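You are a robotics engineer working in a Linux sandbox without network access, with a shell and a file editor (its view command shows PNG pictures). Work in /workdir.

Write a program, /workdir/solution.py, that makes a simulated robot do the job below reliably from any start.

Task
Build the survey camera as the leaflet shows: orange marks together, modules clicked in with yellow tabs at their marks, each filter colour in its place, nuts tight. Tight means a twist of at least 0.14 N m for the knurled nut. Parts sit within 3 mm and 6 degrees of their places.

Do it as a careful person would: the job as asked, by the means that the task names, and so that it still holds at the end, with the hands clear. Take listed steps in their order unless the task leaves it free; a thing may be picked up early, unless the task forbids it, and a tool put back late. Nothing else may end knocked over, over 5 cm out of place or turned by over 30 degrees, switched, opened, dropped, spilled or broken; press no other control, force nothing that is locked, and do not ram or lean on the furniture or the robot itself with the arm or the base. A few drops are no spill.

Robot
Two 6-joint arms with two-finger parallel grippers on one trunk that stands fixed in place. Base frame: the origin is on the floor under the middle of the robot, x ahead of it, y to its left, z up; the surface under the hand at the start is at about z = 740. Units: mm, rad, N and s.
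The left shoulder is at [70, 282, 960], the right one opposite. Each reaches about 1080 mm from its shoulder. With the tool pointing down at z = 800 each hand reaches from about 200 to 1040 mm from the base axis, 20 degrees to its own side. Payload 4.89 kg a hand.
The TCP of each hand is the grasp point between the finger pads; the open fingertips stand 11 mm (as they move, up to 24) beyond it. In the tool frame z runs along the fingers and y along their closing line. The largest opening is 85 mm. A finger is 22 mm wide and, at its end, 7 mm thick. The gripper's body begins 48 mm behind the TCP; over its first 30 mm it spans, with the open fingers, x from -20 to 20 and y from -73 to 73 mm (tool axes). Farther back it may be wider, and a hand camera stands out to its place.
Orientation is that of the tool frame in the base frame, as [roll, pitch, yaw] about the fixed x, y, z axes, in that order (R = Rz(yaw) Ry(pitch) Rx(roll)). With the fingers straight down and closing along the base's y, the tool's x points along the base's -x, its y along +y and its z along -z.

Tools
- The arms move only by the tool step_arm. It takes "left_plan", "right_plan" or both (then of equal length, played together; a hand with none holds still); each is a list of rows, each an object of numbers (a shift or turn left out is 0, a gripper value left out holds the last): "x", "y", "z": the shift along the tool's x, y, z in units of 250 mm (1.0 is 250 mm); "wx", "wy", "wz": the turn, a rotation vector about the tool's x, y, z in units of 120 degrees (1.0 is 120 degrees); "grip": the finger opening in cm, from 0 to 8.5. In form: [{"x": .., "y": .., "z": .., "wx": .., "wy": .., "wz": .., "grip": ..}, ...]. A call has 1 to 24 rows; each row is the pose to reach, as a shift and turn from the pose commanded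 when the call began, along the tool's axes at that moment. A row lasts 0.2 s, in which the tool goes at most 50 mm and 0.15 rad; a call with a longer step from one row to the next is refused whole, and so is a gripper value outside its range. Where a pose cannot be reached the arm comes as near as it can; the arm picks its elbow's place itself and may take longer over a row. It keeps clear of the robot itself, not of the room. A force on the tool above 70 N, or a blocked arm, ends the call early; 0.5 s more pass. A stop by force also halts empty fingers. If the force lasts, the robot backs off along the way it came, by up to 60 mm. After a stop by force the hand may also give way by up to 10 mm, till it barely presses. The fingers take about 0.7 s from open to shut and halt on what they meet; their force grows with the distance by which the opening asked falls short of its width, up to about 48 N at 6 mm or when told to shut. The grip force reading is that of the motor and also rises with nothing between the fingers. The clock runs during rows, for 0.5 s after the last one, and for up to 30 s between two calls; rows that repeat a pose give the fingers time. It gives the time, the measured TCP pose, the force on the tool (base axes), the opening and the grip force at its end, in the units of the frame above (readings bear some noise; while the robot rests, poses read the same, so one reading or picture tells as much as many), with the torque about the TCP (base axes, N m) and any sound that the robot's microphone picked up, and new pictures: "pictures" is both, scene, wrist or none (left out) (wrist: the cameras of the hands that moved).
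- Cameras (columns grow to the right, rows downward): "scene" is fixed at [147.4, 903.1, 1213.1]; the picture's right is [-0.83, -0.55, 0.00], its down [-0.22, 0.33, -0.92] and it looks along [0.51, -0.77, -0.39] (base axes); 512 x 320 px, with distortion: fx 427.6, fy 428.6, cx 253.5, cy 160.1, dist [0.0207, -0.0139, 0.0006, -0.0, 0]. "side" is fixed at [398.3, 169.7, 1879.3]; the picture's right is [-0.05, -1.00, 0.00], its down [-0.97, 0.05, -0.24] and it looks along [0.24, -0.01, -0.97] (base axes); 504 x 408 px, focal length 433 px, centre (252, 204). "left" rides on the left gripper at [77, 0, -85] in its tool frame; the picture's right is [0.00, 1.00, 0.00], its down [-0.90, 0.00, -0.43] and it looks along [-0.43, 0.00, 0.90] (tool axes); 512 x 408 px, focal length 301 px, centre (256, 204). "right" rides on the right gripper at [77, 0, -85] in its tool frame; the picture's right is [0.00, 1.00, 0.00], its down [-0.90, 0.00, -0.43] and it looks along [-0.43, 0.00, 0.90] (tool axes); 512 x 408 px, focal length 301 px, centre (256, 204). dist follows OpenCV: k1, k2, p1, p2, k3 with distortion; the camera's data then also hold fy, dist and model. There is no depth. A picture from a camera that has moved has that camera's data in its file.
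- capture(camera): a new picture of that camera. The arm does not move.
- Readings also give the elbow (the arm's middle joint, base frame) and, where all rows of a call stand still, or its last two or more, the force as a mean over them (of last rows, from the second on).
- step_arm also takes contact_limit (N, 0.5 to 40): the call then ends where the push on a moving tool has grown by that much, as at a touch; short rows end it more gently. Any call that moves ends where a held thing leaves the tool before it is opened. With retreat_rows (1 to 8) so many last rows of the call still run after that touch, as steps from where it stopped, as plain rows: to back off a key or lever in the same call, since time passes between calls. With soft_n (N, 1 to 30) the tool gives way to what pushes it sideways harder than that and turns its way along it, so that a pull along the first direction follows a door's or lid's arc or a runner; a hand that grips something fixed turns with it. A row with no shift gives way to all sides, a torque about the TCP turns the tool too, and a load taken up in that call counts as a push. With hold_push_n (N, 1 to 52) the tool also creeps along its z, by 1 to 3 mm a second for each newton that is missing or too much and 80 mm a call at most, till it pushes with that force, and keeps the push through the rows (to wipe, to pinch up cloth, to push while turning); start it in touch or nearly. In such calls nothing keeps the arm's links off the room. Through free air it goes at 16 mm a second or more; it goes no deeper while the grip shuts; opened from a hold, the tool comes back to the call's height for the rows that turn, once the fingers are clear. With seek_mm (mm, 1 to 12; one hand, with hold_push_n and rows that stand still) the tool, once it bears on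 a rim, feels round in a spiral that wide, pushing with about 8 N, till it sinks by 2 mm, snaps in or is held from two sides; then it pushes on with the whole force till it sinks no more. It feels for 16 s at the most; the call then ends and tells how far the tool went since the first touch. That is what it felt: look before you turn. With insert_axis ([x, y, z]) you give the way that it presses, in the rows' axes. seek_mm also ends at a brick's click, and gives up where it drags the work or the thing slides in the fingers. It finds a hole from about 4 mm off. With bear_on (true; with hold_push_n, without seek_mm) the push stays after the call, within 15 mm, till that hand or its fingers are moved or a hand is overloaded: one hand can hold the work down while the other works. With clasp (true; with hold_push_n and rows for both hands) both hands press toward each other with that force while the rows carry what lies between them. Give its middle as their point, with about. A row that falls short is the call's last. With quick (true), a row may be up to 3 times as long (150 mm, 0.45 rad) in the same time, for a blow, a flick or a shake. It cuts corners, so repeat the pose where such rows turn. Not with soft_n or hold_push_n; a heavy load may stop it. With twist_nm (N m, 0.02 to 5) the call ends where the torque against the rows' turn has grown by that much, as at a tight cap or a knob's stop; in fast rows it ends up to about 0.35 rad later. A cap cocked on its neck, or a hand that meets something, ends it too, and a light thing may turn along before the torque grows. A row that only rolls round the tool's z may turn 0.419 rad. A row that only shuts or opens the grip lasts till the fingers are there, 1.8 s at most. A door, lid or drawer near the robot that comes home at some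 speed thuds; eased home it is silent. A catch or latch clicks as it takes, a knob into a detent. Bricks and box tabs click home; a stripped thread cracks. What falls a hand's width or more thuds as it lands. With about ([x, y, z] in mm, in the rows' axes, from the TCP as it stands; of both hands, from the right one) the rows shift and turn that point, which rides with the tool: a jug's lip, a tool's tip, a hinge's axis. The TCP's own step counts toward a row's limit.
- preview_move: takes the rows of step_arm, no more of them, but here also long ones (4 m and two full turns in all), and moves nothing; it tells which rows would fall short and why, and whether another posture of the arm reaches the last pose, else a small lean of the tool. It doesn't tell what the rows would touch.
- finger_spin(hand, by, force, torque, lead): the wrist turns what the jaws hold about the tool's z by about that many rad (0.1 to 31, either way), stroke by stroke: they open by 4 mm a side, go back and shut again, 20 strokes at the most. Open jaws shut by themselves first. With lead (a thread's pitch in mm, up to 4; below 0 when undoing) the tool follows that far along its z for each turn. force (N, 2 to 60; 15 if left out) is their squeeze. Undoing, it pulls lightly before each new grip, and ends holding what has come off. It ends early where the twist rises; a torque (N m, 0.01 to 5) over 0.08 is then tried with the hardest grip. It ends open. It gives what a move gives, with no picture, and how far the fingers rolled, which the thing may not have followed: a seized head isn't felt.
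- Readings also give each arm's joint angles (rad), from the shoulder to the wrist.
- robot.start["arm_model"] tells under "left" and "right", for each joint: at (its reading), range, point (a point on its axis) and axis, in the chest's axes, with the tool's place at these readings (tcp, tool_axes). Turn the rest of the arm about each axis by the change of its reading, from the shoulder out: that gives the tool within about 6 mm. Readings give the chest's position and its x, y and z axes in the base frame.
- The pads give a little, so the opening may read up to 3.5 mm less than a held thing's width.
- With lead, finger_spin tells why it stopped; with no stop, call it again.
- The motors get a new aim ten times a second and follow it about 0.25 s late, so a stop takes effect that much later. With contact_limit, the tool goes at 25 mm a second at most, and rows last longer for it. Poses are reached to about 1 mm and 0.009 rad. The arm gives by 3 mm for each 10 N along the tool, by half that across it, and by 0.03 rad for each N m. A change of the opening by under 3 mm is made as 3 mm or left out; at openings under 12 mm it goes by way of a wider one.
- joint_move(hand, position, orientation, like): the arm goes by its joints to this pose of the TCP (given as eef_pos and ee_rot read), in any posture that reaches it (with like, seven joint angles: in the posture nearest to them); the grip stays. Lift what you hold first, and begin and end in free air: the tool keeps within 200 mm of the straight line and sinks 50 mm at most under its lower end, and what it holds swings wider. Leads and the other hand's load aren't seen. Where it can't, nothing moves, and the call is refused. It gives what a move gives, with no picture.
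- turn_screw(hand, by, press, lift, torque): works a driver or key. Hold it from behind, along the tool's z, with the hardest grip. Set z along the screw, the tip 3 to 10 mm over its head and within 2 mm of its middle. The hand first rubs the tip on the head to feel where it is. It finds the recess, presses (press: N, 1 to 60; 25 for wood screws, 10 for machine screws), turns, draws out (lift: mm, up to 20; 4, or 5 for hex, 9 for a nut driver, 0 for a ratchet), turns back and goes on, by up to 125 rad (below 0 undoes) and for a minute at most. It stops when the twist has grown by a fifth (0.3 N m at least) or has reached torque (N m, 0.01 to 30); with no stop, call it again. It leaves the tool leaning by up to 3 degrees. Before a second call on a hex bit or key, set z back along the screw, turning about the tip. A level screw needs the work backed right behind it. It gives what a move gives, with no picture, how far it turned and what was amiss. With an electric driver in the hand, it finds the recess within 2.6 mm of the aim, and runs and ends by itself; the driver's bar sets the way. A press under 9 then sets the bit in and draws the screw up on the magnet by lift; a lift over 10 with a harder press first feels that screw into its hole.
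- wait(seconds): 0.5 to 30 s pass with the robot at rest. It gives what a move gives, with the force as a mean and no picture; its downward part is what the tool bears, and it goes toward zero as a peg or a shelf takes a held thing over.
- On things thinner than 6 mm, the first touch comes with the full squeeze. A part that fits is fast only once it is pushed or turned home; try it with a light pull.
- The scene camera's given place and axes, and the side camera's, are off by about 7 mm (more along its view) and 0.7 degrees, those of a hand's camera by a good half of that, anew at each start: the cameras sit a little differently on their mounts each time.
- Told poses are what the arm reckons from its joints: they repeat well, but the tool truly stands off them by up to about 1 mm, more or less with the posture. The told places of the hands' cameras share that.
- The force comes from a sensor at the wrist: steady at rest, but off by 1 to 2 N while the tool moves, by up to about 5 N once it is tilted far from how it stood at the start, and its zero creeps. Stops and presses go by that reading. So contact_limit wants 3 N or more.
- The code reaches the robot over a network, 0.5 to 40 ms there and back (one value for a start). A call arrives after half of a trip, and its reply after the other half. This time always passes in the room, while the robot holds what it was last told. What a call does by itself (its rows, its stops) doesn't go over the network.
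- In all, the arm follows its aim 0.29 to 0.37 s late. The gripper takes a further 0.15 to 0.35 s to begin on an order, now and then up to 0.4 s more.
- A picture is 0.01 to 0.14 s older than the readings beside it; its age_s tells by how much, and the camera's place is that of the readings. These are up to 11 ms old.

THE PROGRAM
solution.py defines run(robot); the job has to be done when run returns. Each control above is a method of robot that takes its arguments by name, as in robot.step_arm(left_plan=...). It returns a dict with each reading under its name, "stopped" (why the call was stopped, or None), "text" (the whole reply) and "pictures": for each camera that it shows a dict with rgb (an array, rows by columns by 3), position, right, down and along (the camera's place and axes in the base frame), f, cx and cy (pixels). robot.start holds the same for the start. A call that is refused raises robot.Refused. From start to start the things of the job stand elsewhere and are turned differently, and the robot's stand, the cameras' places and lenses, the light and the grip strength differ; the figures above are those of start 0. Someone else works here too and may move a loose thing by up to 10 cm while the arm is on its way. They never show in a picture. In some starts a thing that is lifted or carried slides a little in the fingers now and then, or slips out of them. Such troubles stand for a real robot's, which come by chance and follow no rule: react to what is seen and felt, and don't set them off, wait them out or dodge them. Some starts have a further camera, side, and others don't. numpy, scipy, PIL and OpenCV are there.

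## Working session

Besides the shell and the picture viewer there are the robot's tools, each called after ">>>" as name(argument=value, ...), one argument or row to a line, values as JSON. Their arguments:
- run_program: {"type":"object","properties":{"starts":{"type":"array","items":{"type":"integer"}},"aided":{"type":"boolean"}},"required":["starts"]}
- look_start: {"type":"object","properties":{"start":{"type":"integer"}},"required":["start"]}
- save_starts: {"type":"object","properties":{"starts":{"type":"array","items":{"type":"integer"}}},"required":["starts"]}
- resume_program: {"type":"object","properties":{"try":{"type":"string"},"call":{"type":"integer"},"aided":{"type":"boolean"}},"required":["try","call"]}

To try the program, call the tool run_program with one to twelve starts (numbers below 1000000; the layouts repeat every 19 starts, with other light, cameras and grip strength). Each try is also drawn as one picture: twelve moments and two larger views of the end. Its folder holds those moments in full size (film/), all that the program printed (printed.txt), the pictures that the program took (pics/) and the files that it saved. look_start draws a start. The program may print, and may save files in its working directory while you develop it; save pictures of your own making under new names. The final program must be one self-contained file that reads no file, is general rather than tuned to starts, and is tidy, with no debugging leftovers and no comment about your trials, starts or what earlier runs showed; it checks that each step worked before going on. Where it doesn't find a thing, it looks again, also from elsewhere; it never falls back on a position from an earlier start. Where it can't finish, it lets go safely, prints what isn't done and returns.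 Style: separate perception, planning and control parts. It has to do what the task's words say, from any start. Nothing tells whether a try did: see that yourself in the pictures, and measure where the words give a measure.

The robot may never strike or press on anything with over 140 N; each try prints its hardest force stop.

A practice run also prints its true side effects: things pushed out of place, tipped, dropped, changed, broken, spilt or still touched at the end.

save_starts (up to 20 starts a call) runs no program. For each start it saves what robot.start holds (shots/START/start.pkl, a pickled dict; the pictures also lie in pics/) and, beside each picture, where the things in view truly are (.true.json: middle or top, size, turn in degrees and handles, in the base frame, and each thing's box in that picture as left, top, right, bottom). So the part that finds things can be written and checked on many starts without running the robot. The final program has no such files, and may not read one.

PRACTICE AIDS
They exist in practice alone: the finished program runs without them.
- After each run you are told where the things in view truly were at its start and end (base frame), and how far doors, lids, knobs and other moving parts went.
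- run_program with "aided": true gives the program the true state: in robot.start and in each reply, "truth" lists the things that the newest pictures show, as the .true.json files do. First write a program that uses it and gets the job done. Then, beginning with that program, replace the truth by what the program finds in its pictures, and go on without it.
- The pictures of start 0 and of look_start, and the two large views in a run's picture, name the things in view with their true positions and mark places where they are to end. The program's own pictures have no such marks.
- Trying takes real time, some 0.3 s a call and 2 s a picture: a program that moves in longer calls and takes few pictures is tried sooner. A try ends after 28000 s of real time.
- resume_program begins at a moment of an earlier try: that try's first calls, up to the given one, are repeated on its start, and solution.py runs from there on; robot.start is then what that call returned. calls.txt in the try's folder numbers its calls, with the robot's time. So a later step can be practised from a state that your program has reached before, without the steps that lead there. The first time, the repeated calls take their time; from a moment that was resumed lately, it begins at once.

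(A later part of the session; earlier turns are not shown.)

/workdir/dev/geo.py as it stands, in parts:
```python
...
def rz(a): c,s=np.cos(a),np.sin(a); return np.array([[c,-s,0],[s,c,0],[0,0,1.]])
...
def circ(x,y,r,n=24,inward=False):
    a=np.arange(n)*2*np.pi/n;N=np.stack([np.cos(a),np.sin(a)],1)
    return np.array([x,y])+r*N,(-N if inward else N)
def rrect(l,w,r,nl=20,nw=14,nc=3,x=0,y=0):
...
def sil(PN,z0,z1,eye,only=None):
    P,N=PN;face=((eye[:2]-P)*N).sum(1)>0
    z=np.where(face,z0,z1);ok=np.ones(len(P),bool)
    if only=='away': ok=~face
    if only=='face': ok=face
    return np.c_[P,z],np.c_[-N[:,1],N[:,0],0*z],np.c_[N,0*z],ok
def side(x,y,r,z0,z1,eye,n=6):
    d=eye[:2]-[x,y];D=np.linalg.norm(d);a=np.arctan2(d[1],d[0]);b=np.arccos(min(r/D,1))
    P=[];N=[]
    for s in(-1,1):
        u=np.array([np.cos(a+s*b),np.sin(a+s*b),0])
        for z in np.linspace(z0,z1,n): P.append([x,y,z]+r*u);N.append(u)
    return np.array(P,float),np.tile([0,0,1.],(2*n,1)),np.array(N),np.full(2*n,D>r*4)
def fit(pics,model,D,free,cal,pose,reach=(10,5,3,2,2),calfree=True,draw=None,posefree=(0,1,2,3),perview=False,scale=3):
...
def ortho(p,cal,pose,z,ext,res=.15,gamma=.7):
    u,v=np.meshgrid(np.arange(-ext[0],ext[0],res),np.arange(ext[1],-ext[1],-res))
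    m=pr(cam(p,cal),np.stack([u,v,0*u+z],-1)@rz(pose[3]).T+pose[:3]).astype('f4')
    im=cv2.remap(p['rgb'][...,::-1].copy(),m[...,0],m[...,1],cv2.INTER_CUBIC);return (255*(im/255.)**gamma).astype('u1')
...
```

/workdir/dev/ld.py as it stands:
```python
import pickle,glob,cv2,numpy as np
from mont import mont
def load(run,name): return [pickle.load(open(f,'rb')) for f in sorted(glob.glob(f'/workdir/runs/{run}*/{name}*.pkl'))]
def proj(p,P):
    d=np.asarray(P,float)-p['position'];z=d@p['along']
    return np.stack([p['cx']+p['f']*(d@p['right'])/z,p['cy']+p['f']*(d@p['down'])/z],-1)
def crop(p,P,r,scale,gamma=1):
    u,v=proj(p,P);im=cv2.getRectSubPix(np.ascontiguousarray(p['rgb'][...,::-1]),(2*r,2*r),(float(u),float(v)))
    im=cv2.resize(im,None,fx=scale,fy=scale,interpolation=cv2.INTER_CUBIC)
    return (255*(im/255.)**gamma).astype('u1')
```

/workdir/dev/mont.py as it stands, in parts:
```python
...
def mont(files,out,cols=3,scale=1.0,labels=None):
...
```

>>> run_program(
  starts=[0],
)

```text
start 0: the program ran to its end; ended at 81 s after 65 calls; force stops 0; side effects: none; picture: runs/006_start0/film.png
truly, at the start (base frame, mm): camera chassis middle [784.0, 125.0, 763.0], turned 170.0 degrees; sensor board middle [816.0, 364.0, 755.0], turned 75.0 degrees; filter cup middle [572.0, 38.0, 752.0], turned -8.0 degrees; filter cup middle [775.0, -384.0, 752.0], turned 143.0 degrees; filter cup middle [563.0, -130.0, 752.0], turned 75.0 degrees; filter cup middle [803.0, -76.0, 760.0], turned 170.0 degrees; filter cup middle [558.0, 125.0, 752.0], turned -120.0 degrees; filter cup middle [891.0, 8.0, 752.0], turned -91.0 degrees; camera cover middle [770.0, -214.0, 766.0], turned -10.0 degrees; sensor module middle [666.0, 429.0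, 758.0], turned 168.0 degrees; sensor module middle [703.0, 335.0, 758.0], turned -105.0 degrees; sensor module middle [703.0, 265.0, 758.0], turned -30.0 degrees; sensor module middle [695.0, 567.0, 750.0], turned 143.0 degrees; sensor module middle [550.0, 366.0, 750.0], turned 128.0 degrees; sensor module middle [609.0, 318.0, 758.0], turned 118.0 degrees; knurled nut middle [604.0, 179.0, 746.0], turned 145.0 degrees
truly, at the end (base frame, mm): camera chassis middle [786.0, 105.0, 763.0], turned -155.0 degrees; sensor board middle [816.0, 364.0, 755.0], turned 75.0 degrees; filter cup middle [572.0, 38.0, 752.0], turned -8.0 degrees; filter cup middle [775.0, -384.0, 752.0], turned 143.0 degrees; filter cup middle [563.0, -130.0, 752.0], turned 75.0 degrees; filter cup middle [803.0, -76.0, 760.0], turned 170.0 degrees; filter cup middle [558.0, 125.0, 752.0], turned -120.0 degrees; filter cup middle [891.0, 8.0, 752.0], turned -91.0 degrees; camera cover middle [770.0, -214.0, 766.0], turned -10.0 degrees; sensor module middle [666.0, 429.0, 758.0], turned 168.0 degrees; sensor module middle [703.0, 335.0, 758.0], turned -105.0 degrees; sensor module middle [703.0, 265.0, 758.0], turned -30.0 degrees; sensor module middle [695.0, 567.0, 750.0], turned 143.0 degrees; sensor module middle [550.0, 366.0, 750.0], turned 128.0 degrees; sensor module middle [609.0, 318.0, 758.0], turned 118.0 degrees; knurled nut middle [604.0, 179.0, 746.0], turned 145.0 degrees
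 0.77, 0.0, 1.258, 2.03, 1.566, 0.764]
yaw6 [-0.3  0.   0.2] [-5.4 -1.8  9.6] [0.255, 0.77, 0.0, 1.258, 2.03, 1.566, 0.764]
yaw4 [-0.3  0.   0.2] [-5.4 -1.8  9.6] [0.255, 0.77, 0.0, 1.258, 2.03, 1.566, 0.764]
yaw2 [-0.3  0.   0.2] [-5.9 -0.9  0.6] [0.255, 0.77, 0.0, 1.258, 2.03, 1.566, 0.756]
yaw0 [-0.3  0.   0.2] [-5.9 -0.9  0.6] [0.255, 0.77, 0.0, 1.258, 2.03, 1.566, 0.756]
ret [-0.4 -0.2  0.1] [-1.5  1.5 -2.4] [0.257, 0.771, 0.0, 1.253, 2.025, 1.569, 0.754]
ret [-0.4  0.1  0.4] [-1.3  1.6 -4.4] [0.257, 0.771, 0.0, 1.253, 2.025, 1.569, 0.752]
ret [ 0.1  0.  -0.1] [-1.3  1.6 -4.4] [0.257, 0.773, 0.0, 1.253, 2.025, 1.569, 0.752]
ret [-0.6  0.2 -0.3] [-1.5  1.5  4.6] [0.257, 0.771, 0.0, 1.255, 2.026, 1.569, 0.761]
ret [ 0.3  0.5 -0.3] [-1.   0.6 -2.4] [0.257, 0.773, 0.0, 1.253, 2.026, 1.569, 0.752]
ret [-0.4  0.2  0. ] [-1.5  1.5  1.6] [0.257, 0.771, 0.0, 1.255, 2.026, 1.569, 0.757]
slow [-0.5  0.2  0.2] [-1.5  1.5  1.6] [0.257, 0.771, 0.0, 1.255, 2.026, 1.569, 0.757]
slow [-0.4  0.4 -0.3] [-1.5  1.5  1.6] [0.257, 0.771, 0.0, 1.257, 2.026, 1.569, 0.757]
slow [-0.4  0.1 -0.3] [-1.5  1.5  1.6] [0.257, 0.771, 0.0, 1.255, 2.026, 1.569, 0.757]
{'stopped': None, 'clock': 67.4, 'eef_pos': [703.0, 138.4, 770.1], 'ee_rot': [-3.142, -0.002, -1.74], 'force': [-0.1, 0.4, 0.4], 'moment': [-0.05, -0.02, 0.02], 'finger_gap': 16.0, 'finger_force': 0.1}
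{'stopped': None, 'clock': 69.2, 'eef_pos': [703.0, 138.4, 770.1], 'ee_rot': [-3.142, -0.002, -1.742], 'force': [0.1, 0.1, 0.5], 'mean force': [0.08, 0.33, 0.54], 'moment': [-0.03, -0.01, -0.05], 'finger_gap': 2.9, 'finger_force': 43.3}
{'stopped': None, 'clock': 71.7, 'eef_pos': [712.3, 68.5, 770.1], 'ee_rot': [-3.141, 0.0, -1.738], 'force': [-1.4, 1.6, 0.2], 'moment': [0.04, 0.0, 0.11], 'finger_gap': 2.9, 'finger_force': 43.5}
{'stopped': None, 'clock': 73.7, 'eef_pos': [712.5, 68.1, 780.2], 'ee_rot': [3.138, -0.002, -1.74], 'force': [-0.4, 0.2, -1.6], 'mean force': [-0.17, 0.31, -1.68], 'moment': [0.03, 0.04, 0.01], 'finger_gap': 3.2, 'finger_force': 43.8}
{'stopped': None, 'clock': 76.0, 'eef_pos': [712.6, 68.5, 780.1], 'ee_rot': [3.141, -0.005, -1.141], 'force': [0.4, 0.0, -1.6], 'mean force': [0.29, -0.17, -1.56], 'moment': [-0.01, 0.08, -0.04], 'finger_gap': 3.2, 'finger_force': 43.5}
{'stopped': None, 'clock': 78.0, 'eef_pos': [712.7, 68.1, 771.1], 'ee_rot': [-3.14, -0.002, -1.141], 'force': [-0.3, 1.0, 0.9], 'mean force': [-0.62, 0.24, -0.19], 'moment': [-0.19, -0.08, 0.01], 'finger_gap': 2.9, 'finger_force': 43.8}
```

```bash
cd /workdir; cat runs/006_start0/printed.txt | cut -c1-260 | head -42
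```

```text
0 [-0.6  0.3  0.2] [-5.9 -0.9  0.6] [0.255, 0.77, 0.0, 1.258, 2.03, 1.566, 0.756]
x0.3 [-0.6  0.3  0.2] [-5.9 -0.9  0.6] [0.255, 0.77, 0.0, 1.258, 2.03, 1.566, 0.756]
x0.6 [0.2 0.7 0.1] [-5.9 -0.9  0.6] [0.255, 0.771, 0.0, 1.257, 2.028, 1.566, 0.756]
x0.9 [ 0.9 -0.1  0.2] [-5.9 -0.9  0.6] [0.255, 0.773, 0.0, 1.253, 2.026, 1.566, 0.756]
x1.2 [1.  0.  0.3] [-5.9 -0.9  0.6] [0.255, 0.773, 0.0, 1.253, 2.026, 1.566, 0.756]
x1.5 [1.6 0.5 0.2] [-5.9 -0.9  0.6] [0.255, 0.775, 0.0, 1.25, 2.026, 1.566, 0.756]
x1.8 [1.6 0.4 0.3] [-5.9 -0.9  0.6] [0.255, 0.773, 0.0, 1.25, 2.026, 1.566, 0.756]
x2.1 [1.6 0.4 0.3] [-5.9 -0.9  0.6] [0.255, 0.773, 0.0, 1.25, 2.026, 1.566, 0.756]
x2.4 [2.4 1.1 0.1] [-5.9 -0.9  0.6] [0.253, 0.775, 0.0, 1.248, 2.025, 1.566, 0.754]
x2.1 [1.6 0.3 0.4] [-5.9 -0.9  0.6] [0.255, 0.773, 0.0, 1.25, 2.026, 1.566, 0.756]
x1.8 [1.6 0.3 0.3] [-5.9 -0.9  0.6] [0.255, 0.775, 0.0, 1.25, 2.026, 1.566, 0.756]
x1.5 [1.6 0.3 0.4] [-5.9 -0.9  0.6] [0.255, 0.775, 0.0, 1.25, 2.026, 1.566, 0.756]
x1.2 [1.6 0.3 0.4] [-5.9 -0.9  0.6] [0.255, 0.775, 0.0, 1.25, 2.026, 1.566, 0.756]
x0.9 [ 0.6 -0.1  0.1] [-5.9 -0.9  0.6] [0.255, 0.773, 0.0, 1.253, 2.026, 1.566, 0.756]
x0.6 [ 0.6 -0.1  0.1] [-5.9 -0.9  0.6] [0.255, 0.773, 0.0, 1.253, 2.026, 1.566, 0.756]
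x0.3 [ 0.6 -0.1  0.1] [-5.9 -0.9  0.6] [0.255, 0.773, 0.0, 1.253, 2.026, 1.566, 0.756]
x0.0 [-0.3  0.   0.2] [-5.9 -0.9  0.6] [0.255, 0.77, 0.0, 1.258, 2.03, 1.566, 0.756]
yaw2 [-0.3  0.   0.2] [-5.9 -0.9  0.6] [0.255, 0.77, 0.0, 1.258, 2.03, 1.566, 0.756]
yaw4 [-0.3  0.1  0.2] [-5.9 -0.9  0.6] [0.255, 0.77, 0.0, 1.258, 2.03, 1.566, 0.756]
yaw6 [-0.3  0.1  0.2] [-5.9 -0.9  0.6] [0.255, 0.77, 0.0, 1.258, 2.03, 1.566, 0.756]
yaw8 [-0.3  0.   0.2] [-5.4 -1.8  9.6] [0.255, 0.77, 0.0, 1.258, 2.03, 1.566, 0.764]
yaw10 [-0.3  0.   0.2] [-5.4 -1.8  9.6] [0.255, 0.77, 0.0, 1.258, 2.03, 1.566, 0.764]
yaw12 [-0.3  0.   0.2] [-5.4 -1.8  9.6] [0.255, 0.77, 0.0, 1.258, 2.03, 1.566, 0.764]
yaw14 [-0.3  0.   0.2] [-5.4 -1.8  9.6] [0.255, 0.77, 0.0, 1.258, 2.03, 1.566, 0.764]
yaw16 [-0.3  0.   0.2] [-5.4 -1.8  9.6] [0.255, 0.77, 0.0, 1.258, 2.03, 1.566, 0.764]
yaw14 [-0.3  0.   0.2] [-5.4 -1.8  9.6] [0.255, 0.77, 0.0, 1.258, 2.03, 1.566, 0.764]
yaw12 [-0.3  0.   0.2] [-5.4 -1.8  9.6] [0.255, 0.77, 0.0, 1.258, 2.03, 1.566, 0.764]
yaw10 [-0.3  0.   0.2] [-5.4 -1.8  9.6] [0.255, 0.77, 0.0, 1.258, 2.03, 1.566, 0.764]
yaw8 [-0.3  0.   0.2] [-5.4 -1.8  9.6] [0.255, 0.77, 0.0, 1.258, 2.03, 1.566, 0.764]
yaw6 [-0.3  0.   0.2] [-5.4 -1.8  9.6] [0.255, 0.77, 0.0, 1.258, 2.03, 1.566, 0.764]
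yaw4 [-0.3  0.   0.2] [-5.4 -1.8  9.6] [0.255, 0.77, 0.0, 1.258, 2.03, 1.566, 0.764]
yaw2 [-0.3  0.   0.2] [-5.9 -0.9  0.6] [0.255, 0.77, 0.0, 1.258, 2.03, 1.566, 0.756]
yaw0 [-0.3  0.   0.2] [-5.9 -0.9  0.6] [0.255, 0.77, 0.0, 1.258, 2.03, 1.566, 0.756]
ret [-0.4 -0.2  0.1] [-1.5  1.5 -2.4] [0.257, 0.771, 0.0, 1.253, 2.025, 1.569, 0.754]
ret [-0.4  0.1  0.4] [-1.3  1.6 -4.4] [0.257, 0.771, 0.0, 1.253, 2.025, 1.569, 0.752]
ret [ 0.1  0.  -0.1] [-1.3  1.6 -4.4] [0.257, 0.773, 0.0, 1.253, 2.025, 1.569, 0.752]
ret [-0.6  0.2 -0.3] [-1.5  1.5  4.6] [0.257, 0.771, 0.0, 1.255, 2.026, 1.569, 0.761]
ret [ 0.3  0.5 -0.3] [-1.   0.6 -2.4] [0.257, 0.773, 0.0, 1.253, 2.026, 1.569, 0.752]
ret [-0.4  0.2  0. ] [-1.5  1.5  1.6] [0.257, 0.771, 0.0, 1.255, 2.026, 1.569, 0.757]
slow [-0.5  0.2  0.2] [-1.5  1.5  1.6] [0.257, 0.771, 0.0, 1.255, 2.026, 1.569, 0.757]
slow [-0.4  0.4 -0.3] [-1.5  1.5  1.6] [0.257, 0.771, 0.0, 1.257, 2.026, 1.569, 0.757]
slow [-0.4  0.1 -0.3] [-1.5  1.5  1.6] [0.257, 0.771, 0.0, 1.255, 2.026, 1.569, 0.757]
```

```bash
cd /workdir/dev; cat > g4.py <<'E'
from geo import *
DK=[-.33,-.33,-.33];BR=[.33,.33,.33]
calL=np.load('calL.npy');calR=np.load('calR.npy')
def hid(g,cyls,e):
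    P=g[0];ok=g[3].copy();d=(e-P);d=d[:,:2]/d[:,2:]
    for x,y,r,z0,z1 in cyls:
        a=P[:,:2]-[x,y];t=np.clip(-(a*d).sum(1)/(d*d).sum(1),z0-P[:,2],z1-P[:,2])
        ok&=np.linalg.norm(a+t[:,None]*d,axis=1)>r
    return (*g[:3],ok)
def mod(D,e):
    base=[(0,0,13,0,8.5)];blk=[(0,y,7.5,8,20.5) for y in(-4,0,4)]
    a=np.radians(D['ta']);t=rrect(D['tt'],D['tw'],0,1,3,0,x=D['tr']);M=rz(a)[:2,:2];t=(t[0]@M.T,t[1]@M.T)
    return [(hid(sil(circ(0,0,D['R'],36),D['z'],D['h'],e),blk+[(-12.5,-4.5,3,5,8)],e),[1,0,0]),
      (hid(sil(rrect(D['w'],D['l'],D['r'],1,3,5),20,D['H'],e,'away'),base,e),[1,0,0]),
      (hid(sil(t,D['t0'],D['t1'],e),[(0,0,11.5,0,8)]+blk,e),[0,-1,.7])]
P=[d['pic'] for d in load('004','mod')]
D0=dict(R=12.4,z=0,h=8,w=13,l=21,r=6.2,H=20,ta=200,tt=2,tw=6.5,tr=13,t0=5,t1=8)
fit(P,mod,D0,list(D0),calL,[702.4,334.6,749.3,np.radians(-105)],reach=(3,3,2,2,2),calfree=False,posefree=(0,1,3),draw=('../v/a.png',range(8),4),scale=6)
def cup(D,e):
    return [(sil(circ(0,0,D['R']),0,D['h'],e,'away'),[-.5,-.3,.8]),(sil(circ(0,0,D['R0']),D['z'],0,e,'face'),[-.5,-.3,.8]),(sil(circ(0,0,D['R']),D['h'],D['h'],e,'face'),DK),(sil(circ(0,0,D['w']),D['H'],D['H'],e),[.5,.5,0]),(side(0,0,D['Rs'],4,15,e,4),[-.5,-.3,.8])]
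P=[d['pic'] for d in load('004','cup')]
D0=dict(R=16,R0=16,Rs=16,z=0,h=18,w=8,H=24)
fit(P,cup,D0,list(D0),calR,[563,-130,740.2,0],reach=(3,3,2,2),calfree=False,posefree=(0,1),draw=('../v/b.png',[0,3,4,8],4),scale=5)
def cov(D,e):
    return [(sil(rrect(D['l'],D['w'],1,8,2,0),D['h0'],D['h'],e,'away'),None),(sil(rrect(D['l'],D['w'],1,8,2,0),D['h0'],D['h'],e,'face'),None)]
P=[d['pic'] for d in load('004','cover')]
pose=np.load('cover.npy')
mont([ortho(P[i],calR,pose,z,(45,25),.2,1.5) for z in (0,12) for i in (0,2,4,7)],'../v/c.png',4)
import cv2
mont([cv2.imread('../v/'+k+'.png') for k in 'abc'],'../v/d.png',1)
ims=[cv2.imread('../v/'+k+'.png') for k in 'abc'];W=max(i.shape[1] for i in ims)
cv2.imwrite('../v/d.png',np.vstack([np.pad(i,((0,0),(0,W-i.shape[1]),(0,0))) for i in ims]))
E
python3 g4.py
```

```text
cal [  1.63  -2.4   -6.4   -1.94   8.66 -13.19] pose [703.03 334.64 749.3 ] -104.7 {'R': 12.63, 'z': 0.34, 'h': 7.69, 'w': 13.13, 'l': 20.84, 'r': 6.66, 'H': 19.31, 'ta': 200.19, 'tt': 2.02, 'tw': 6.37, 'tr': 12.81, 't0': 5.86, 't1': 8.26}
med abs/view [0.27, 0.24, 0.2, 0.3, 0.16, 0.2, 0.15, 0.17, 0.16]
med abs/group [0.22, 0.17, 0.17]
cal [ 1.77  0.82  3.5  -1.48 -0.54  6.58] pose [ 563.44 -129.9   740.2 ] 0.0 {'R': 15.87, 'R0': 15.68, 'Rs': 15.67, 'z': 0.55, 'h': 18.81, 'w': 8.36, 'H': 25.16}
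med abs/view [0.22, 0.19, 0.26, 0.27, 0.47, 0.17, 0.3, 0.45, 0.28]
med abs/group [0.22, 0.21, 0.32, 0.3, 0.25]
```

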